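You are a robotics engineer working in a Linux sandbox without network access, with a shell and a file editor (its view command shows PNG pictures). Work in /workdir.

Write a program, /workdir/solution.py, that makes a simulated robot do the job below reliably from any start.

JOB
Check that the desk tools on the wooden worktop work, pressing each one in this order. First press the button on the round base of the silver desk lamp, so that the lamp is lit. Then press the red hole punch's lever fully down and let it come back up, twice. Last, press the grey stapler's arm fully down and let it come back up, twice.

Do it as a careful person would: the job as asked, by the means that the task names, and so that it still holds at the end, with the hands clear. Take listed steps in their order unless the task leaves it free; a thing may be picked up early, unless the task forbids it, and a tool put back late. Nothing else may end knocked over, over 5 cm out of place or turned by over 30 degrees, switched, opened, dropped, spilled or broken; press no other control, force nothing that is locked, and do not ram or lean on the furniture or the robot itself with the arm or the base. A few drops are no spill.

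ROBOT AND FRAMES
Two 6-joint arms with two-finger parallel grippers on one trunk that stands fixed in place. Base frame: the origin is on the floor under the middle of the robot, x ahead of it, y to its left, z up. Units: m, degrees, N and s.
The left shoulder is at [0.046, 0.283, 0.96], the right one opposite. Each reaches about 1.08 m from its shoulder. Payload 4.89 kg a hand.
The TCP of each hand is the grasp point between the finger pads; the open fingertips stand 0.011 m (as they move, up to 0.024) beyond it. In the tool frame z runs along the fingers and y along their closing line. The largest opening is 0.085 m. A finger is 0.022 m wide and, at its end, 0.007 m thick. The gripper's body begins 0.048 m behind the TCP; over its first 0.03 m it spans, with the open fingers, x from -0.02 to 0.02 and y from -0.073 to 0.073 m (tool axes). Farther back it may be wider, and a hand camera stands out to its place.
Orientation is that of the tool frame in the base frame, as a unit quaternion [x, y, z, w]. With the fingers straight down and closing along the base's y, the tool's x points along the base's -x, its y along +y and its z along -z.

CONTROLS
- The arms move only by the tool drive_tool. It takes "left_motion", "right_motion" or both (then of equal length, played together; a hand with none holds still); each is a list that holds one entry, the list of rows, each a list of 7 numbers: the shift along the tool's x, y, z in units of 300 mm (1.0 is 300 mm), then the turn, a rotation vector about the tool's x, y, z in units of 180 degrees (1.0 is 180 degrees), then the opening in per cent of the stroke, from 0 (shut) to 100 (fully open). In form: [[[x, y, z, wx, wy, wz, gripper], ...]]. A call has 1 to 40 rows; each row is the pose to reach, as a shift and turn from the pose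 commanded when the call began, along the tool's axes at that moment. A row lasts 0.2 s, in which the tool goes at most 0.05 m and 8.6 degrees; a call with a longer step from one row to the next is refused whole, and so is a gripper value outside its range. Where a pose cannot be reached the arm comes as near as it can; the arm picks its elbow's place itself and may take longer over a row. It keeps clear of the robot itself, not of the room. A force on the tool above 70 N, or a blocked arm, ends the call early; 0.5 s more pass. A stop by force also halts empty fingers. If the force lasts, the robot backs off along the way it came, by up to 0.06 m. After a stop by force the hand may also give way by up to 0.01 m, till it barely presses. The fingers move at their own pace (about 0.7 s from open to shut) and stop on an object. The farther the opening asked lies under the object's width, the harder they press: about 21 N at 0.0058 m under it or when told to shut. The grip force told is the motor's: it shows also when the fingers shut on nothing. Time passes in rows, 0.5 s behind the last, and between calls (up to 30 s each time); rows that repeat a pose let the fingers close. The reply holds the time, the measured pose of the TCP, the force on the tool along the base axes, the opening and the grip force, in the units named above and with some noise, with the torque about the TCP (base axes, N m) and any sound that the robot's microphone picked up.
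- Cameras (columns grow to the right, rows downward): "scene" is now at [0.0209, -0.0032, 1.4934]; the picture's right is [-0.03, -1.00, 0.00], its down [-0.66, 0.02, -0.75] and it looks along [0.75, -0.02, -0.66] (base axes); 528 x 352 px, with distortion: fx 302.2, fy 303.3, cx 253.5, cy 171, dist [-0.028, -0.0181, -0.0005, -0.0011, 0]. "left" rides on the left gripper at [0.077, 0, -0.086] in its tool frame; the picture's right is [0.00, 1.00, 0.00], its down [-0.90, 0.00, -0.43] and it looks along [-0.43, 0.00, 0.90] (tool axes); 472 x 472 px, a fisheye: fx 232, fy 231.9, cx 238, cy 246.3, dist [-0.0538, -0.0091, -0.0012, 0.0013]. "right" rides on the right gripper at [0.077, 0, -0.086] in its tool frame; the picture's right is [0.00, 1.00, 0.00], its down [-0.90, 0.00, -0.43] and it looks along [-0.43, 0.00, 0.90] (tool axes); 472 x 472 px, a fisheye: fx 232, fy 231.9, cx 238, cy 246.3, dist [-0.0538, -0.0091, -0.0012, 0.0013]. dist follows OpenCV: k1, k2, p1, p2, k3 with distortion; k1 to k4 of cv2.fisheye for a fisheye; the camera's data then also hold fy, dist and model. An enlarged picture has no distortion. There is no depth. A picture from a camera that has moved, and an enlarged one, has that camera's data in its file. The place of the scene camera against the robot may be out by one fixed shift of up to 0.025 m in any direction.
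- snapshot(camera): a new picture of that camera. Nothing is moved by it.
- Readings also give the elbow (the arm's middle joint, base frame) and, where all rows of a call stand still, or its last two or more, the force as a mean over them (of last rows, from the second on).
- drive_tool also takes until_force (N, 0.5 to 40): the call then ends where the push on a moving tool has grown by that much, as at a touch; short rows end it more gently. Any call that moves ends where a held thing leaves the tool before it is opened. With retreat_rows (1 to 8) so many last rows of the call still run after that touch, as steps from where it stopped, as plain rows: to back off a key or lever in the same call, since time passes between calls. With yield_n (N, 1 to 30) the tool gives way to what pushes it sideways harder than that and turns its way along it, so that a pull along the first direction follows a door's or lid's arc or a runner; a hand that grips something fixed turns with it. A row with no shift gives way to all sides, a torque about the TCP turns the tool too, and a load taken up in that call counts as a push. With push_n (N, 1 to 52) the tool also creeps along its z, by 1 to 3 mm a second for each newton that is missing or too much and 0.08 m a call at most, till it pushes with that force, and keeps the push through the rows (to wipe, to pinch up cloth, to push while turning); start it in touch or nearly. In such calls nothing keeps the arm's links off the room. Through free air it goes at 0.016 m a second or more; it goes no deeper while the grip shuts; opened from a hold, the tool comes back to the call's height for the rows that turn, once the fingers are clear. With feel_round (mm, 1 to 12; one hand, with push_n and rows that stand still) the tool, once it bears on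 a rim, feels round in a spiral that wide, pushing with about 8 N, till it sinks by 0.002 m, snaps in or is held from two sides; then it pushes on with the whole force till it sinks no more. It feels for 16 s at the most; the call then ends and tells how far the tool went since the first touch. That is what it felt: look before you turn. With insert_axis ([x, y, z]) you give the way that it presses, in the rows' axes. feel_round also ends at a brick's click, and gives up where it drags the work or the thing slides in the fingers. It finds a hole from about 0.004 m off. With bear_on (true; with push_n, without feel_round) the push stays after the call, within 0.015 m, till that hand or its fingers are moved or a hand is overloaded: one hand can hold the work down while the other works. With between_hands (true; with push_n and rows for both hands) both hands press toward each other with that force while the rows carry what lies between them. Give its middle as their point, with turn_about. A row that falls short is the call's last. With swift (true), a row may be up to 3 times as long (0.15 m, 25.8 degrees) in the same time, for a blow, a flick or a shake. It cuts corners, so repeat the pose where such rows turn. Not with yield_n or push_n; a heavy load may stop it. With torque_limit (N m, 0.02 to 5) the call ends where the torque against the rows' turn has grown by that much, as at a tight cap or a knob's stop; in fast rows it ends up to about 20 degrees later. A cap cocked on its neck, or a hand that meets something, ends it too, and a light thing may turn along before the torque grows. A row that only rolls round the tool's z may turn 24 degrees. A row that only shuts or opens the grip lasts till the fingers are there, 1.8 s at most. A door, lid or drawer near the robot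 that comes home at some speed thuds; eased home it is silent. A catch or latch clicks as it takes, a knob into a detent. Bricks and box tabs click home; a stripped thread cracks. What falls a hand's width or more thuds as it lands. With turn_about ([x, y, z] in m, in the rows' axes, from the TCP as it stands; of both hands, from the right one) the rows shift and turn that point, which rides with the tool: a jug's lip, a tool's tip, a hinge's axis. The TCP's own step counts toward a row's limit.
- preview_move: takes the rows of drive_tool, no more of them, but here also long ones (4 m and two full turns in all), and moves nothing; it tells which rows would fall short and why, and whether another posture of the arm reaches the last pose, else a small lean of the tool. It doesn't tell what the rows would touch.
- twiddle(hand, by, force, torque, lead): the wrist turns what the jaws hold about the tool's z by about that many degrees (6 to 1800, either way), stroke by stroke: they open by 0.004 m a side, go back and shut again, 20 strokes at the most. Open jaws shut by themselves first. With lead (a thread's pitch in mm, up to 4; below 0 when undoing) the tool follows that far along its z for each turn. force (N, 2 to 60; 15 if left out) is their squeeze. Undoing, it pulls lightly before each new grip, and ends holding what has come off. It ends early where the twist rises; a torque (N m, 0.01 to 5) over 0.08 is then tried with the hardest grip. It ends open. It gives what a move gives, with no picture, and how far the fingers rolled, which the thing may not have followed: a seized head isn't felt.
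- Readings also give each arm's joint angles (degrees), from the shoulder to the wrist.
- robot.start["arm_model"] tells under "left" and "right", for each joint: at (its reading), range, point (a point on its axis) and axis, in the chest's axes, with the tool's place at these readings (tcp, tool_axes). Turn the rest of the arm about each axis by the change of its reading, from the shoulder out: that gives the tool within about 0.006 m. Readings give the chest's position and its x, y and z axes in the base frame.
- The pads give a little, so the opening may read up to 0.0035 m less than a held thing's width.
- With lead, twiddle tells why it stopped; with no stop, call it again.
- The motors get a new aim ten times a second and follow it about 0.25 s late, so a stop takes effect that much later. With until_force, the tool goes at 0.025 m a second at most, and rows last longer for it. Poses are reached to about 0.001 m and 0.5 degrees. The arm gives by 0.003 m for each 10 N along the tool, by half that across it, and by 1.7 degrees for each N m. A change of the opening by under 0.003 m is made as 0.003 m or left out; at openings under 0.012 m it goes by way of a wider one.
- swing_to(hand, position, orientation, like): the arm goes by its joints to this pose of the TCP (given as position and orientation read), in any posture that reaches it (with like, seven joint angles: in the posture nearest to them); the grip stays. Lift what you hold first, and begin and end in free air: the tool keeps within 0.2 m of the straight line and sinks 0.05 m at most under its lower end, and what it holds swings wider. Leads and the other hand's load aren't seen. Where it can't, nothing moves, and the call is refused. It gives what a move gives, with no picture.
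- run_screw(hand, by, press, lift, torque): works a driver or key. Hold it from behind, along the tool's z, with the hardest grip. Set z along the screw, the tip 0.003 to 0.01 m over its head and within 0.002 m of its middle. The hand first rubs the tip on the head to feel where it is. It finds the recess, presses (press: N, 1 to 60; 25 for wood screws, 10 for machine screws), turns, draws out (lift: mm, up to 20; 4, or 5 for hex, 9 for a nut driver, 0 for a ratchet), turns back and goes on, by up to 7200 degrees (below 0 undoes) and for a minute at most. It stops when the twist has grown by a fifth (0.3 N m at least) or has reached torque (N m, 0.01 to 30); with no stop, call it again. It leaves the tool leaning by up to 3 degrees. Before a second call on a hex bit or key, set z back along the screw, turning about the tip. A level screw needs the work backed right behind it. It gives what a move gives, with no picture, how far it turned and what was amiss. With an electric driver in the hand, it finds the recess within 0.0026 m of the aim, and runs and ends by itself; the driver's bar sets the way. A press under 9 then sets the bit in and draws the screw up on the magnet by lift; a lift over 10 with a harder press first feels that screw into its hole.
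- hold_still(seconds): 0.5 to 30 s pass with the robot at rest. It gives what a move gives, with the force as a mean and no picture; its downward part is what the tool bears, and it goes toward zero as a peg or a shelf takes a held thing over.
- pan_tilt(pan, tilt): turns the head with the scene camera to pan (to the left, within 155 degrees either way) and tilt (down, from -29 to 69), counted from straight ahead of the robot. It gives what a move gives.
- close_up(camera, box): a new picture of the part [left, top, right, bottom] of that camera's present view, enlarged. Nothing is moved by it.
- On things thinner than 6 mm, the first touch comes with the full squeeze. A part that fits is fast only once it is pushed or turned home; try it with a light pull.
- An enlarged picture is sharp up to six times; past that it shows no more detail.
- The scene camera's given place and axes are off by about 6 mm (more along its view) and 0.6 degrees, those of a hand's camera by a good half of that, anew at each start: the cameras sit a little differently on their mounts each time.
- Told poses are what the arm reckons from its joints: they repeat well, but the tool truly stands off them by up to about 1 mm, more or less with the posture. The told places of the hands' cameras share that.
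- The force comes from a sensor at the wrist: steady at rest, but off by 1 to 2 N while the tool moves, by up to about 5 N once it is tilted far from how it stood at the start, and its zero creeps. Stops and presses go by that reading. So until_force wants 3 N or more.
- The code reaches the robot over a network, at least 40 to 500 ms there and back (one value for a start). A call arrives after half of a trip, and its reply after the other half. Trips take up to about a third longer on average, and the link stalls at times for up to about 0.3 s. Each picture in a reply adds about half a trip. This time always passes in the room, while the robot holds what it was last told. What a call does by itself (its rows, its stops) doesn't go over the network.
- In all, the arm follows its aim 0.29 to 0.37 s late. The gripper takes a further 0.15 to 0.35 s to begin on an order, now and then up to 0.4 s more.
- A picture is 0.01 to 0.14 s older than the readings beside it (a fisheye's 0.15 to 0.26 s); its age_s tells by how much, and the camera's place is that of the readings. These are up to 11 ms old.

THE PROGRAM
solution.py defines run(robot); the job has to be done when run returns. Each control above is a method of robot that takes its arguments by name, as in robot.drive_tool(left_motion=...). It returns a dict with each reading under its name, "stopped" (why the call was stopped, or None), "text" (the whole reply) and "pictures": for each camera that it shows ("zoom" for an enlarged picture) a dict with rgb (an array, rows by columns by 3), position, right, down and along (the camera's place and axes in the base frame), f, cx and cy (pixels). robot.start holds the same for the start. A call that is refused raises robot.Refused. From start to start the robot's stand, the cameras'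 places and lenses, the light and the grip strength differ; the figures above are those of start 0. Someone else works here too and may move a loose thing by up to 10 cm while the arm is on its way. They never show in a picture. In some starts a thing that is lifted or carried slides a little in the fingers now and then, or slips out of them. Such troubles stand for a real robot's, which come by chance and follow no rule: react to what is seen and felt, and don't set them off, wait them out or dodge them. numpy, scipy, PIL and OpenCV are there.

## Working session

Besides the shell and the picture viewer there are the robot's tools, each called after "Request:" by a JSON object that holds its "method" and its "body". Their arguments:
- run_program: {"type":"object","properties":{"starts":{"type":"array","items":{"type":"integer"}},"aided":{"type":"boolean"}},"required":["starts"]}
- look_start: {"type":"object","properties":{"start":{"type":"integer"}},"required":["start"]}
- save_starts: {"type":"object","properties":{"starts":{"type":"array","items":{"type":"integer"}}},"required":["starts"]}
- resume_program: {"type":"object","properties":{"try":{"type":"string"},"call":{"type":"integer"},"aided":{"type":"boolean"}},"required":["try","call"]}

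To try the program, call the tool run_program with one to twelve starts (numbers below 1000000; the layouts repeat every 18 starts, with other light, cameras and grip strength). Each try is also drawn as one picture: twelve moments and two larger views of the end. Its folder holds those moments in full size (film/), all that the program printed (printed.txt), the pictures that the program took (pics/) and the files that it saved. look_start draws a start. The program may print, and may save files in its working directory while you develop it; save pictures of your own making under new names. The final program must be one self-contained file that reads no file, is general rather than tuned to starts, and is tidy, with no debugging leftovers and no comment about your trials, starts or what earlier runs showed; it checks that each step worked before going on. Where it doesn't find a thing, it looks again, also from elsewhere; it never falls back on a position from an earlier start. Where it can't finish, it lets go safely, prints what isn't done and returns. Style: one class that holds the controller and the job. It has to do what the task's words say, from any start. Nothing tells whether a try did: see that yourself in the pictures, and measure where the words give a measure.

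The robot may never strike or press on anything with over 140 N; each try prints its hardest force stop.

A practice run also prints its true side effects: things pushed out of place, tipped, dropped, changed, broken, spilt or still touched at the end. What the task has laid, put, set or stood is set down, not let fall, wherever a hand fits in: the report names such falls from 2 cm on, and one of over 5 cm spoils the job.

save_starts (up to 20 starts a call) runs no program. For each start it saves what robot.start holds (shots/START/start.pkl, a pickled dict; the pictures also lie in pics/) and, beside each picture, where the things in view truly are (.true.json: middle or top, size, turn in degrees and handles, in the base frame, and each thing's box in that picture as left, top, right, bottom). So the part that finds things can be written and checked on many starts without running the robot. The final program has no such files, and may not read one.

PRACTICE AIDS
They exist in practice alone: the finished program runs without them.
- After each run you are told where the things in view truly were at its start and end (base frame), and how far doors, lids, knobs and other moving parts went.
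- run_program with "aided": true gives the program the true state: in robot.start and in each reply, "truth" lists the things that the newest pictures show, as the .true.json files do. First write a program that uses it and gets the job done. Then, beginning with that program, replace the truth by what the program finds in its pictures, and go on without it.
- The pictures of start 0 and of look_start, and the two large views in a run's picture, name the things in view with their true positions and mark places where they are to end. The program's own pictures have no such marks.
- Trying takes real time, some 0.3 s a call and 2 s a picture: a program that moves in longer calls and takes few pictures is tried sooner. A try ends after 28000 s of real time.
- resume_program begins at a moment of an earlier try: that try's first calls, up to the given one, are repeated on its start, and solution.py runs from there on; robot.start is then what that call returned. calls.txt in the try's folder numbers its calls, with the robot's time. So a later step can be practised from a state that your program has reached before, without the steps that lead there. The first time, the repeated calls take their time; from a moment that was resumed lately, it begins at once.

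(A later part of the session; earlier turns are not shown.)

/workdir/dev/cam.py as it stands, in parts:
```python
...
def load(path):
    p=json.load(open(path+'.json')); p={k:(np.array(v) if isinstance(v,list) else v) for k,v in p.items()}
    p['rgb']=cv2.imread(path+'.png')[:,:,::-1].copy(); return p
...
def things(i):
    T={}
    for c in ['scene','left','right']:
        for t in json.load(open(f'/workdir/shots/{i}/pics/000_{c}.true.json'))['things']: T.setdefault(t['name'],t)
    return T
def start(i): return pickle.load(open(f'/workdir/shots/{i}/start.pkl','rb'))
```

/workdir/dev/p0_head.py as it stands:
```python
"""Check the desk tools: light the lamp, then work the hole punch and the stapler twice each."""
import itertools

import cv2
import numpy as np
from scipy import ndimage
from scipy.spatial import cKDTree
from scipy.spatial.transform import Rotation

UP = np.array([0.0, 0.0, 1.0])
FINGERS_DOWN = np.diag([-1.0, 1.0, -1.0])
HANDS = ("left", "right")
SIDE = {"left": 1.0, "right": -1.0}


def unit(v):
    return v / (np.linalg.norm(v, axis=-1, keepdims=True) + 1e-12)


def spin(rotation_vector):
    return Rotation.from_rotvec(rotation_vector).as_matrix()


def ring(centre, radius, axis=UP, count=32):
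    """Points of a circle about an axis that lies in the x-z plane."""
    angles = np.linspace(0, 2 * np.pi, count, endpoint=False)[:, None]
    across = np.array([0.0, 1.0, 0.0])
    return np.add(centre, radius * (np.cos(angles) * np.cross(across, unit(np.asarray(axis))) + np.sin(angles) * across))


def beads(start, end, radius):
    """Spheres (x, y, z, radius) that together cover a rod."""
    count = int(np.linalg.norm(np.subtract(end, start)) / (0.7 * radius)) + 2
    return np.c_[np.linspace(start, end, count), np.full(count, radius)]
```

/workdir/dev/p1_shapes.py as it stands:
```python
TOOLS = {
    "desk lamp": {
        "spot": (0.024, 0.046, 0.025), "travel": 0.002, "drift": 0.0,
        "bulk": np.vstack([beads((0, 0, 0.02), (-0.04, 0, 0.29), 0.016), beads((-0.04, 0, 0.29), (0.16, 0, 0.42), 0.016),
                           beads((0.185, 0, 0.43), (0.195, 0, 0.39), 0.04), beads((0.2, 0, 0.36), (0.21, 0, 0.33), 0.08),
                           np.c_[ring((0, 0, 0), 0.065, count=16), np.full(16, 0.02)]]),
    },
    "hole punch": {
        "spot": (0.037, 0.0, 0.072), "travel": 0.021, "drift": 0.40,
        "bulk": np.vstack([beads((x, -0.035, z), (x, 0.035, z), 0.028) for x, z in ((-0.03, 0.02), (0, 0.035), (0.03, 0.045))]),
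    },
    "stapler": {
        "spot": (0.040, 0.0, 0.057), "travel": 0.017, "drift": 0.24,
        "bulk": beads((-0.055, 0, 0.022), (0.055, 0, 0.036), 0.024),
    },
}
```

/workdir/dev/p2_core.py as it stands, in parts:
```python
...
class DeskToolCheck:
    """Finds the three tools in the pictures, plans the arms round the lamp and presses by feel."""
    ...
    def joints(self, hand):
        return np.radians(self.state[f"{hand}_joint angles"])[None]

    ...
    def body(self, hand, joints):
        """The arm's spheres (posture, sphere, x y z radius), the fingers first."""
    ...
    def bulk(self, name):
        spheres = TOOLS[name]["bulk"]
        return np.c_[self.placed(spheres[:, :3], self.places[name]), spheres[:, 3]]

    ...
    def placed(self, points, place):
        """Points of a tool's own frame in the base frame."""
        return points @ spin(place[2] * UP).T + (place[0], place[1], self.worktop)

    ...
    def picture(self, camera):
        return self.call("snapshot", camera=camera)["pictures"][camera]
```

```bash
cd /workdir
grep -h MOVED runs/004*/printed.txt; grep -h -E "button|# desk lamp right|# hole punch left" runs/004_start{1,2,7}/printed.txt | cut -c1-130; ls runs/004_start1; cat > dev/show.py <<'E'
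import pickle,sys,numpy as np,cv2
rows=[]
for s in sys.argv[2:]:
    D=[d for d in pickle.load(open(f'runs/004_start{s}/data.pkl','rb')) if d['kind']=='track']
    ims=[D[6]['views']['zoom'],D[7]['views']['zoom'],D[7]['views']['left'],D[8]['views']['left'],D[8]['views']['right']]
    rows.append(np.hstack([cv2.resize(p['rgb'],(int(p['rgb'].shape[1]*280/p['rgb'].shape[0]),280),interpolation=cv2.INTER_AREA) for p in ims]))
W=min(r.shape[1] for r in rows)
cv2.imwrite(sys.argv[1],np.vstack([r[:,:W] for r in rows])[:,:,::-1])
E
python3 dev/show.py dev/m.png 1 2 6 7
```

```text
   # desk lamp right 0.324 [ 16. 180.   0.]
   . button 20.8 [0.5516, -0.1473, 0.9184] [0.26, 0.64, 5.61] [0.002, -0.0, -0.0] []
   # hole punch left 0.768 [ 24.  90. -60.]
   # desk lamp right 0.184 [ 16. 180.   0.]
   . button 25.5 [0.5511, -0.2167, 0.9187] [0.32, -0.08, 3.87] [0.0016, -0.0, -0.0] []
   # hole punch left 0.908 [ 24.  90. -60.]
   # desk lamp right 0.324 [ 16. 180.   0.]
   . button 26.8 [0.5504, -0.1472, 0.9182] [-0.33, 0.11, 4.29] [0.0019, -0.0, -0.0] []
   # hole punch left 0.768 [ 24.  90. -60.]
calls.txt
data.pkl
film
film.png
pics
printed.txt
solution.py
```

View /workdir/dev/m.png

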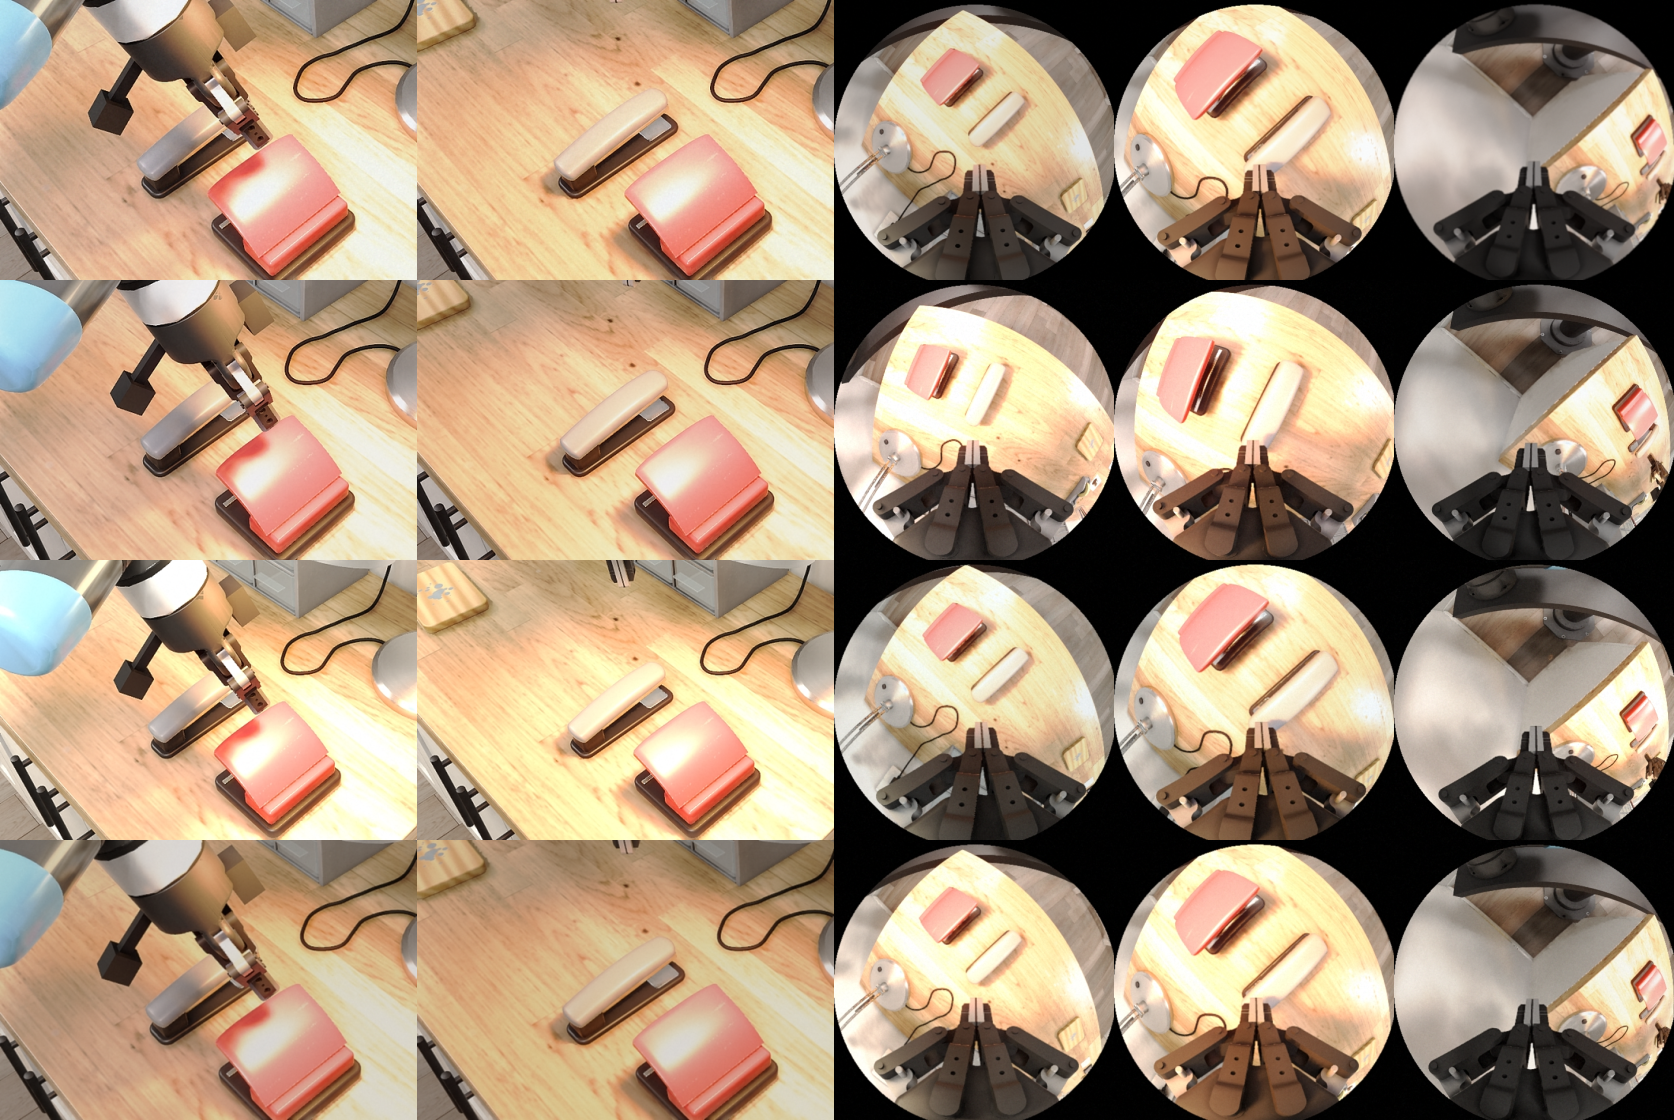

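```bash
cd /workdir; cat > dev/p1_shapes.py <<'E'
def slab(back, front, half_width, corner, under, over, bevel=0.0):
    """Corners of a rounded slab along x. under and over give its heights at the back, middle and front."""
    arc = np.radians([0, 30, 60, 90])
    xs = np.r_[back + corner * (1 - np.cos(arc)), np.linspace(back, front, 5)[1:-1], front - corner * (1 - np.cos(arc))]
    ys = half_width - corner * np.r_[1 - np.sin(arc), np.zeros(3), 1 - np.sin(arc)]
    xs, ys = np.r_[xs, xs], np.r_[ys, -ys]
    middle = 0.5 * (back + front)
    low, high = (np.polyval(np.polyfit((back, middle, front), np.broadcast_to(z, 3), 2), xs) for z in (under, over))
    inner = np.c_[middle + (xs - middle) * (1 - bevel / (front - middle)), ys * (1 - bevel / half_width), high]
    return np.vstack([np.c_[xs, ys, low], np.c_[xs, ys, high - bevel], inner])


# Each tool in its own frame: the origin on the worktop under its base, x toward the lever's free end or the shade.
# parts: convex pieces and their colours, the lowest first.  bulk: spheres that the arms keep away from.
# spot: where to press.  travel: how far it sinks there.  drift: how far it goes along x for each metre down.
TOOLS = {
    "desk lamp": {
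        "parts": [("grey", np.vstack([ring((0, 0, 0.002), 0.085), ring((0, 0, 0.012), 0.085), ring((0, 0, 0.018), 0.078)])),
                  ("dark", np.vstack([ring((0.024, 0.046, z), 0.008, count=16) for z in (0.02, 0.025)]))],
        "spot": (0.024, 0.046, 0.025), "travel": 0.002, "drift": 0.0,
        "bulk": np.vstack([beads((0, 0, 0.02), (-0.04, 0, 0.29), 0.016), beads((-0.04, 0, 0.29), (0.16, 0, 0.42), 0.016),
                           beads((0.185, 0, 0.43), (0.195, 0, 0.39), 0.04), beads((0.2, 0, 0.36), (0.21, 0, 0.33), 0.08),
                           np.c_[ring((0, 0, 0), 0.065, count=16), np.full(16, 0.02)]]),
    },
    "hole punch": {
        "parts": [("dark", slab(-0.0525, 0.0525, 0.0575, 0.012, 0.001, 0.013, 0.002)),
                  ("red", slab(-0.045, -0.012, 0.048, 0.004, 0.013, 0.038, 0.003)),
                  ("red", slab(-0.033, 0.012, 0.052, 0.001, (0.039, 0.052, 0.062), (0.043, 0.056, 0.066))),
                  ("red", slab(0.010, 0.056, 0.052, 0.001, (0.061, 0.068, 0.070), (0.065, 0.072, 0.074)))],
        "spot": (0.037, 0.0, 0.072), "travel": 0.020, "drift": 0.40,
        "bulk": np.vstack([beads((x, -0.035, z), (x, 0.035, z), 0.028) for x, z in ((-0.03, 0.02), (0, 0.035), (0.03, 0.045))]),
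    },
    "stapler": {
        "parts": [("dark", slab(-0.075, 0.075, 0.019, 0.012, 0.001, 0.008, 0.001)),
                  ("dark", slab(-0.072, -0.035, 0.013, 0.003, 0.008, 0.028)),
                  ("grey", slab(-0.072, 0.070, 0.016, 0.009, (0.024, 0.033, 0.043), (0.038, 0.053, 0.058), 0.005))],
        "spot": (0.040, 0.0, 0.057), "travel": 0.017, "drift": 0.24,
        "bulk": beads((-0.055, 0, 0.022), (0.055, 0, 0.036), 0.024),
    },
}

E
cat > dev/p3_view.py <<'E'
    # ------------------------------------------------------------------ pictures

    def prepare(self, picture, camera):
        """A picture with its camera's corrected place, its colour measures and what may hide the tools in it."""
        red, green, blue = cv2.GaussianBlur(picture["rgb"].astype(np.float32), (0, 0), 0.7).transpose(2, 0, 1)
        measures = np.dstack([-np.log(red + green + 60) / 0.5,
                              (red - 2 * green + blue) / 80,
                              (blue + 10) / (red + 10) / 0.25])
        left, _, right = np.linalg.svd([picture["right"], picture["down"], picture["along"]])
        eye = np.array(picture["position"]) + (self.scene_shift if camera == "scene" else 0)
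        hiding = np.vstack([self.body(hand, self.joints(hand))[0] for hand in HANDS])
        hiding = hiding[np.linalg.norm(hiding[:, :3] - eye, axis=1) > hiding[:, 3] + 0.02]
        return {**picture, "camera": camera, "eye": eye, "axes": left @ right, "measures": measures, "hiding": hiding}

    @staticmethod
    def project(view, points):
        """Pixels of points, and whether they lie in the picture."""
        x, y, z = np.moveaxis((points - view["eye"]) @ view["axes"].T, -1, 0)
        k = view.get("dist", np.zeros(5))
        off_axis = np.hypot(x, y) + 1e-9
        angle = np.arctan2(off_axis, z)
        height, width = view["rgb"].shape[:2]
        if view.get("model") == "fisheye":
            bent = angle * np.polyval([*k[::-1], 1], angle ** 2)
            u, v = x * bent / off_axis, y * bent / off_axis
            inside = (angle < 1.4) & (view["f"] * bent < 0.49 * width)
        else:
            x, y = x / np.maximum(z, 1e-3), y / np.maximum(z, 1e-3)
            r2 = x * x + y * y
            radial = 1 + r2 * (k[0] + r2 * (k[1] + r2 * k[4]))
            u = x * radial + 2 * k[2] * x * y + k[3] * (r2 + 2 * x * x)
            v = y * radial + 2 * k[3] * x * y + k[2] * (r2 + 2 * y * y)
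            inside = angle < 0.95
        u, v = view["cx"] + view["f"] * u, view["cy"] + view.get("fy", view["f"]) * v
        return np.stack([u, v], axis=-1), inside & (u > 0) & (u < width - 1) & (v > 0) & (v < height - 1)

    def sample(self, view, points, layer="measures"):
        """What a picture shows at a table of points, and which of them lie in it."""
        pixels, inside = self.project(view, points)
        pixels = np.clip(pixels, -1, 4000).astype(np.float32)
        return cv2.remap(view[layer], pixels, None, cv2.INTER_LINEAR, borderMode=cv2.BORDER_REPLICATE), inside

    @staticmethod
    def hidden(view, points, spheres):
        """Which points lie behind one of the spheres, as the camera sees them."""
        rays, centres = points - view["eye"], spheres[:, :3] - view["eye"]
        along = unit(rays) @ centres.T
        met = ((centres ** 2).sum(axis=1) - along ** 2 < spheres[:, 3] ** 2) & (along > 0)
        return (met & (along < np.linalg.norm(rays, axis=-1, keepdims=True))).any(axis=-1)

    def outline(self, view, name, place):
        """Points on a tool's visible outlines, their outward normals, and the colour measure that rises inward."""
        eye = view["eye"]
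        sight = unit(self.placed(np.zeros(3), place) - eye)
        across = unit(np.cross(sight, view["axes"][1] + 0.01))
        plane = np.array([across, np.cross(sight, across)]).T

        def flat(points):
            return ((points - eye) @ plane / ((points - eye) @ sight)[:, None]).astype(np.float32)

        loops = []
        for colour, corners in TOOLS[name]["parts"]:
            corners = self.placed(corners, place)
            loop = corners[cv2.convexHull(flat(corners), returnPoints=False)[:, 0]]
            loops.append((colour, np.vstack([loop, loop[:1]])))
        found = []
        for index, (colour, loop) in enumerate(loops):
            run = np.r_[0, np.cumsum(np.linalg.norm(np.diff(loop @ plane, axis=0), axis=1))]
            marks = np.linspace(0, run[-1], max(32, int(run[-1] / 0.005)), endpoint=False)
            points, ahead = (np.array([np.interp(m, run, c) for c in loop.T]).T for m in (marks, marks + 0.001))
            normals = unit(np.cross(ahead - points, points - eye))
            outside = flat(points + 0.001 * normals)
            shown, on_dark = np.ones(len(points), bool), np.zeros(len(points), bool)
            for other, (other_colour, other_loop) in enumerate(loops):
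                rim = flat(other_loop)
                edges, offsets = np.diff(rim, axis=0), outside[:, None] - rim[:-1]
                within = (edges[:, 0] * offsets[..., 1] - edges[:, 1] * offsets[..., 0] >= 0).all(axis=1)
                if other > index or other_colour == colour:
                    shown &= ~within
                elif other_colour == "dark":
                    on_dark |= within
            rising = np.where(on_dark[:, None], -np.array(CONTRAST["dark"]), CONTRAST[colour])
            found.append(np.c_[points, normals, rising][shown])
        return np.hsplit(np.vstack(found), 3)

E
cat > dev/p1b_colours.py <<'E'
# A picture is read by three measures: darkness, redness and blueness. These rise from the wood onto each colour.
CONTRAST = {"dark": (1.0, 0.0, 0.0), "red": (0.0, 1.0, 0.0), "grey": (0.0, 0.0, 1.0)}

E
cat > dev/off.py <<'E'
import sys,pickle,glob,types; sys.path[:0]=['/workdir/dev']
import numpy as np,cv2
from cam import start,things
def module(parts='p0_head p1_shapes p1b_colours p2_core p3_view p4_find'.split()):
    import os
    src=''.join(open(f'/workdir/dev/{p}.py').read() for p in parts if os.path.exists(f'/workdir/dev/{p}.py'))
    m=types.ModuleType('S'); exec(compile(src,'S','exec'),m.__dict__); return m
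S=module()
class R: Refused=KeyError
def true_places(T):
    P={}
    y=np.radians(T['desk lamp']['yaw']-90); d=np.array([np.cos(y),np.sin(y)]); e=np.array([-d[1],d[0]])
    P['desk lamp']=np.r_[np.array(T['desk lamp switch']['centre'][:2])-S.TOOLS['desk lamp']['spot'][0]*d-S.TOOLS['desk lamp']['spot'][1]*e,y]
    for n,l,off in (('hole punch','hole punch lever',0.029),('stapler','stapler arm',0.059)):
        a=T[l]['axis']; y=np.arctan2(-a[0],a[1])
        P[n]=np.r_[np.array(T[l]['pivot'][:2])+off*np.array([np.cos(y),np.sin(y)]),y]
    return P
def job(i):
    r=R(); r.start=start(i); j=S.DeskToolCheck(r); j.worktop=0.87; j.note=lambda *a:None; return j
def data(i,run='004'): return pickle.load(open(glob.glob(f'/workdir/runs/{run}_start{i}/data.pkl')[0],'rb'))
def draw(j,v,name,place,size=400,pad=0.3,spheres=None):
    P,N,C=j.outline(v,name,place); px,_=j.project(v,P)
    lo,hi=px.min(0),px.max(0); c=(lo+hi)/2; h=(hi-lo).max()*(0.5+pad/2); s=size/(2*h)
    im=cv2.warpAffine(v['rgb'],np.array([[s,0,-(c[0]-h)*s],[0,s,-(c[1]-h)*s]]),(size,size),flags=cv2.INTER_CUBIC)
    hid=j.hidden(v,P,v['hiding'])
    for p,k,hd in zip((px-c+h)*s,C,hid):
        col=(255,255,0) if k[0]<0 else (0,255,0) if k[0]>0 else (0,0,255) if k[1]>0 else (255,0,255)
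        if not hd: cv2.circle(im,(int(round(p[0])),int(round(p[1]))),1,col,-1)
    return im
def save(rows,path='/workdir/dev/m.png'): cv2.imwrite(path,np.vstack([np.hstack(r) for r in rows])[:,:,::-1])
E
cat > dev/t1.py <<'E'
from off import *
from cam import load
j=job(0); P=true_places(things(0)); rows=[]
def V(run,f): 
    v=j.prepare(load(f'/workdir/runs/{run}_start0/pics/{f}'),'x'); v['hiding']=v['hiding'][:1]; return v
rows.append([draw(j,V(*a),'hole punch',P['hole punch']) for a in [('002','001_zoom'),('003','042_left'),('003','084_left'),('003','002_right')]])
rows.append([draw(j,V(*a),'stapler',P['stapler']) for a in [('002','001_zoom'),('003','042_left'),('003','009_left'),('003','002_right')]])
rows.append([draw(j,V(*a),'desk lamp',P['desk lamp']) for a in [('002','002_zoom'),('003','007_right'),('003','005_right'),('002','003_zoom')]])
save(rows)
E
cd dev; python3 t1.py
```

```text
(no output)
```

View /workdir/dev/m.png

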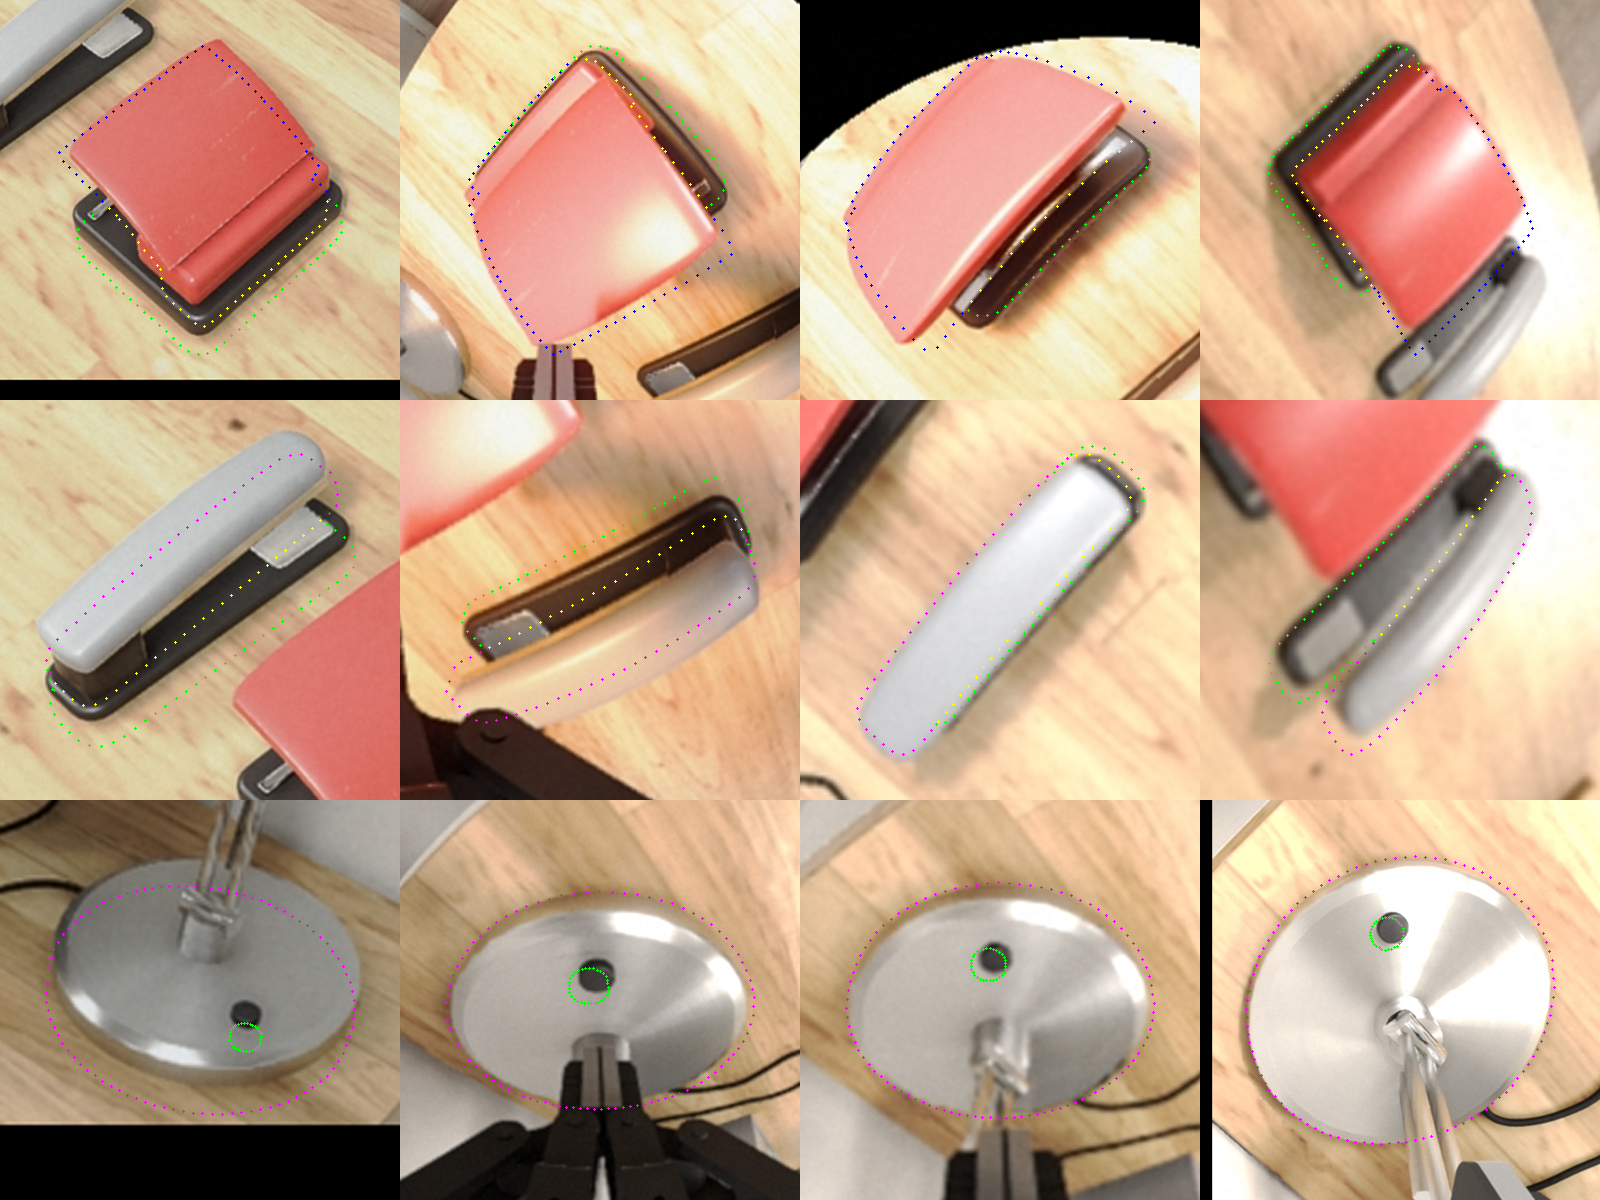

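```bash
cd /workdir; cat >> dev/p3_view.py <<'E'
    def edges(self, view, name, place, span):
        """Outline points and normals, with the offset and strength of the best edge within the span of each."""
        points, normals, rising = self.outline(view, name, place)
        pixel = np.linalg.norm(points.mean(axis=0) - view["eye"]) / view["f"]
        pitch = max(0.0004, 0.5 * pixel)
        half = int(span / pitch) + 1
        offsets = np.arange(-half - 3, half + 4) * pitch
        values, inside = self.sample(view, points[:, None] + offsets[:, None] * normals[:, None])
        profile = np.einsum("poc,pc->po", values, rising)
        response = profile[:, :-6] - profile[:, 6:]
        offsets = offsets[3:-3]
        best = (response * np.exp(-0.5 * (offsets / (offsets[-1] + pitch)) ** 2)).argmax(axis=1)
        near = np.clip(response, 0, None) ** 2 * (np.abs(np.arange(len(offsets)) - best[:, None]) <= 2)
        offset = near @ offsets / (near.sum(axis=1) + 1e-9)
        strength = np.tanh(np.clip(response[np.arange(len(best)), best], 0, None) / 0.4)
        seen = inside.all(axis=1) & ~self.hidden(view, points, view["hiding"])
        return points[seen], normals[seen], offset[seen], strength[seen], seen.mean()

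E
cat > dev/fitshape.py <<'E'
from off import *
from scipy.optimize import least_squares
from scipy.spatial import cKDTree
from scipy.sparse import lil_matrix
name=sys.argv[1]; slab,ring=S.slab,S.ring
def shape(p):
    p=np.array(p)/1000
    if name=='hole punch':
        xb,xf,hw=p[9:12]; zq=np.polyfit([xb,(xb+xf)/2,xf],p[12:15],2); th=p[15]; m=(xb+xf)/2
        z=lambda a,b:np.polyval(zq,[a,(a+b)/2,b])
        return [("dark",slab(p[0],p[1],p[2],p[3],0.001,p[4],0.002)),("red",slab(p[5],p[6],p[7],0.004,p[4],p[8],0.003)),
            ("red",slab(xb,m+0.001,hw,0.001,z(xb,m+.001)-th,z(xb,m+.001))),("red",slab(m-0.001,xf,hw,0.001,z(m-.001,xf)-th,z(m-.001,xf)))]
    if name=='stapler':
        return [("dark",slab(p[0],p[1],p[2],p[3],0.001,p[4],0.001)),("dark",slab(p[5],p[6],p[7],0.003,p[4],0.028)),
            ("grey",slab(p[8],p[9],p[10],p[11],p[12:15],p[15:18],0.005))]
    return [("grey",np.vstack([ring((p[0],p[1],p[2]),p[3]),ring((p[0],p[1],p[4]),p[5])])),("dark",np.vstack([ring((0.024,0.046,z),p[6],count=16) for z in (p[7],0.025)]))]
p0={'hole punch':[-52.5,52.5,57.5,12,13,-45,-12,48,38,-33,54,51,43,65,74,4],'stapler':[-75,75,19,12,8,-72,-35,13,-72,70,16,9,24,33,43,38,53,58],'desk lamp':[0,0,11,84,18,77,7,21]}[name]
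p0=np.array(p0,float); items=[]; groups={}
for i in [1,2,6,7,10,12,14,17]:
    j=job(i); s=start(i); P=true_places(things(i)); vs=[(c,s['pictures'][c],s,P) for c in ('left','right')]
    for d in data(i):
        if d['kind']!='track' or d['name']!=name: continue
        Q=d['places'] if name!='desk lamp' else P
        vs.append(('scene',d['views']['zoom'],d['state'],Q))
        if d['hand']: vs.append((d['hand'],d['views'][d['hand']],d['state'],Q))
    for c,pic,st,Q in vs:
        j.state.update({k:v for k,v in st.items() if k!='pictures'}); v=j.prepare(pic,c)
        g=groups.setdefault((i,c),len(groups)); items.append((j,v,Q[name],g,v['eye'].copy(),v['axes'] if c!='scene' else np.eye(3)))
G=len(groups); sig=np.array([[12.]*3 if c=='scene' else [2.5]*3 for (i,c) in groups])
x=np.r_[p0,np.zeros(3*G)]; n=len(p0)
def apply(x):
    S.TOOLS[name]['parts']=shape(x[:n])
    for j,v,Q,g,e,A in items: v['eye']=e+x[n+3*g:n+3*g+3]@A/1000
# coarse start for the scene shifts
apply(x)
for (i,c),g in groups.items():
    if c!='scene': continue
    j,v,Q,_,e,A=[it for it in items if it[3]==g][0]; best=(-1,)
    for dx in range(-40,41,4):
        for dy in range(-32,33,4):
            v['eye']=e+np.array([dx,dy,0])/1000; E=j.edges(v,name,Q,0.003); best=max(best,(E[3].sum(),dx,dy))
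    x[n+3*g:n+3*g+2]=best[1:]
for span in (0.008,0.006,0.004,0.003,0.002,0.002):
    apply(x); obs=[]
    for j,v,Q,g,e,A in items:
        P,N,o,s,_=j.edges(v,name,Q,span); k=s>0.3; obs.append((P[k]+o[k,None]*N[k]-v['eye'],N[k],s[k]))
    def res(x):
        apply(x); out=[]
        for (j,v,Q,g,e,A),(E,N0,s) in zip(items,obs):
            P,N,_=j.outline(v,name,Q); P=P-v['eye']; d=np.linalg.norm(P,axis=1).mean()
            _,k=cKDTree(np.c_[S.unit(P)*d,N*0.006]).query(np.c_[S.unit(E)*d,N0*0.006])
            out.append(s*1000*((S.unit(E)*np.linalg.norm(P[k],axis=1)[:,None]-P[k])*N[k]).sum(1))
        return np.r_[np.concatenate(out),(x[:n]-p0)/3,(x[n:].reshape(-1,3)/sig*3).ravel()]
    r=res(x); J=np.zeros((len(r),len(x))); gid=np.r_[np.concatenate([np.full(len(o[0]),it[3]) for o,it in zip(obs,items)]),np.full(n,-1),np.repeat(np.arange(G),3)]
    for k in range(n):
        d=np.zeros(len(x)); d[k]=0.4; J[:,k]=np.clip((res(x+d)-res(x-d))/0.8,-2,2)
    for a in range(3):
        d=np.zeros(len(x)); d[n+a::3]=0.4; col=np.clip((res(x+d)-res(x-d))/0.8,-2,2)
        for g in range(G): J[gid==g,n+3*g+a]=col[gid==g]
    dx=np.zeros(len(x))
    for _ in range(5):
        w=1/np.sqrt(1+((r+J@dx)/(span*300))**2); w[-len(x):]=1
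        dx=np.linalg.lstsq(J*w[:,None],-r*w,rcond=None)[0]
    x=x+dx
print(name,'med',np.median(np.abs(r)).round(2),x[:n].round(1).tolist())
for c in ('left','right','scene'):
    a=np.array([x[n+3*g:n+3*g+3] for (i,cc),g in groups.items() if cc==c]); print(c,a.mean(0).round(1),a.std(0).round(1))
E
cd dev; (timeout 560 python3 fitshape.py 'hole punch'; timeout 200 python3 fitshape.py 'desk lamp') & timeout 560 python3 fitshape.py stapler; wait
```

```text
stapler med 0.35 [-75.0, 75.4, 19.4, 12.3, 4.7, -69.9, -34.8, 11.7, -72.7, 66.3, 16.9, 12.6, 29.9, 33.3, 45.7, 39.8, 55.2, 58.0]
left [-0.3  0.1  1.3] [2.6 2.  0.7]
right [ 0.7  0.5 -0.6] [1.  1.8 1.1]
scene [ 3.  -7.4 -4.6] [6.4 7.  4.9]
hole punch med 0.34 [-52.6, 50.6, 56.6, 8.7, 16.9, -44.0, -1.8, 51.1, 38.0, -29.8, 47.6, 53.2, 39.7, 62.4, 69.5, 5.0]
left [-0.3  0.  -0.3] [2.7 1.9 1.3]
right [ 0.8 -0.4 -0.7] [1.5 3.1 2.6]
scene [ 5.  -6.3 -7.5] [7.8 7.1 5.7]
desk lamp med 0.18 [-6.7, -1.0, 12.5, 84.8, 14.6, 83.2, 7.4, 19.3]
left [-0.2  1.1 -0.7] [2.  2.9 2.1]
right [ 1.3  1.  -0.4] [1.8 3.1 3. ]
scene [ 2.8 -5.6 -2.8] [7.2 6.8 5.5]
```

```bash
cd /workdir; python3 - <<'E'
s=open('dev/p1_shapes.py').read()
s=s[:s.index('TOOLS = {')]+'''TOOLS = {
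    "desk lamp": {
        "parts": [("grey", np.vstack([ring((0, 0, 0.0125), 0.085), ring((0, 0, 0.015), 0.083)])),
                  ("dark", np.vstack([ring((0.031, 0.047, z), 0.0074, count=16) for z in (0.019, 0.025)]))],
        "bulk": np.vstack([np.c_[ring((0, 0, 0), 0.065, count=16), np.full(16, 0.02)],
                           beads((0, 0, 0.02), (-0.035, 0, 0.29), 0.016),
                           beads((-0.035, 0, 0.29), (0.165, 0, 0.42), 0.016),
                           beads((0.19, 0, 0.43), (0.2, 0, 0.39), 0.04),
                           beads((0.205, 0, 0.36), (0.215, 0, 0.33), 0.08)]),
        "spot": (0.031, 0.047, 0.025), "travel": 0.002, "drift": 0.0,
    },
    "hole punch": {
        "parts": [("dark", slab(-0.0525, 0.051, 0.057, 0.009, 0.001, 0.017, 0.002)),
                  ("red", slab(-0.044, -0.002, 0.051, 0.004, 0.017, 0.038, 0.003)),
                  ("red", slab(-0.030, 0.010, 0.053, 0.001, (0.035, 0.048, 0.058), (0.040, 0.053, 0.063))),
                  ("red", slab(0.008, 0.048, 0.053, 0.001, (0.057, 0.063, 0.065), (0.062, 0.068, 0.070)))],
        "bulk": np.vstack([beads((x, -0.035, z), (x, 0.035, z), 0.028)
                           for x, z in ((-0.03, 0.02), (0, 0.035), (0.03, 0.045))]),
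        "spot": (0.034, 0.0, 0.071), "travel": 0.019, "drift": 0.40,
    },
    "stapler": {
        "parts": [("dark", slab(-0.075, 0.075, 0.019, 0.012, 0.001, 0.006, 0.001)),
                  ("dark", slab(-0.070, -0.035, 0.012, 0.003, 0.006, 0.028)),
                  ("grey", slab(-0.073, 0.066, 0.017, 0.012, (0.030, 0.033, 0.046), (0.040, 0.055, 0.058), 0.005))],
        "bulk": beads((-0.055, 0, 0.022), (0.055, 0, 0.036), 0.024),
        "spot": (0.044, 0.0, 0.058), "travel": 0.0175, "drift": 0.24,
    },
}

'''
open('dev/p1_shapes.py','w').write(s)
E
cat > dev/t2.py <<'E'
from off import *
from cam import load
from scipy.optimize import minimize
rows=[]
def spheres(j,v,im,B,col,s=1):
    for b in B:
        c,ok=j.project(v,b[None,:3]); n=S.unit(np.cross(b[:3]-v['eye'],S.UP)); m=S.unit(np.cross(n,b[:3]-v['eye']))
        a=np.linspace(0,6.29,24)[:,None]; p,_=j.project(v,b[:3]+b[3]*(np.cos(a)*n+np.sin(a)*m))
        if ok[0]: cv2.polylines(im,[(p*s).astype(np.int32)],True,col,1)
def calib(j,pic,P):
    j.scene_shift=np.zeros(3); v=j.prepare(pic,'scene'); e=v['eye'].copy(); best=(-1,)
    for dx in range(-28,29,4):
        for dy in range(-28,29,4):
            v['eye']=e+np.array([dx,dy,0])/1000; best=max(best,(j.edges(v,'hole punch',P['hole punch'],0.003)[3].sum(),dx,dy))
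    sh=np.array([best[1],best[2],0])/1000
    for span in (0.008,0.006,0.004,0.003,0.003):
        v['eye']=e+sh; E=[j.edges(v,n,P[n],span) for n in P]; N,o,s=[np.concatenate([x[k] for x in E]) for k in (1,2,3)]
        sh=sh-np.linalg.lstsq(N*s[:,None],o*s,rcond=None)[0]
    v['eye']=e+sh; print(sh.round(4)); return v
ims=[]
for i,k in [(1,5),(2,2),(6,8)]:
    j=job(i); P=true_places(things(i)); j.places=P; D=[d for d in data(i) if d['kind']=='track']
    j.state.update(D[0]['state']); v=calib(j,D[0]['views']['scene'],P); sh=v['eye']-v['position']; j.scene_shift=sh
    j.state.update(D[k]['state']); v=j.prepare(D[k]['views']['scene'],'scene')
    im=cv2.resize(v['rgb'],None,fx=2,fy=2,interpolation=cv2.INTER_CUBIC); spheres(j,v,im,j.bulk('desk lamp')[16:],(0,255,0),2); spheres(j,v,im,v['hiding'][::2],(255,255,0),2)
    ims.append(im[:500,220:780])
rows.append(ims); ims=[]
for i in (7,10,14):
    j=job(i); j.places=true_places(things(i)); v=j.prepare(j.state['pictures']['right'],'right'); im=cv2.resize(v['rgb'],None,fx=1.5,fy=1.5); spheres(j,v,im,j.bulk('desk lamp')[16:],(0,255,0),1.5); ims.append(im[208:,148:])
rows.append(ims); save(rows)
E
cd dev; python3 t2.py
```

```text
[-0.0012 -0.0133 -0.0045]
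[-0.0054 -0.0132 -0.0003]
[-0.0001 -0.0115  0.0054]
```

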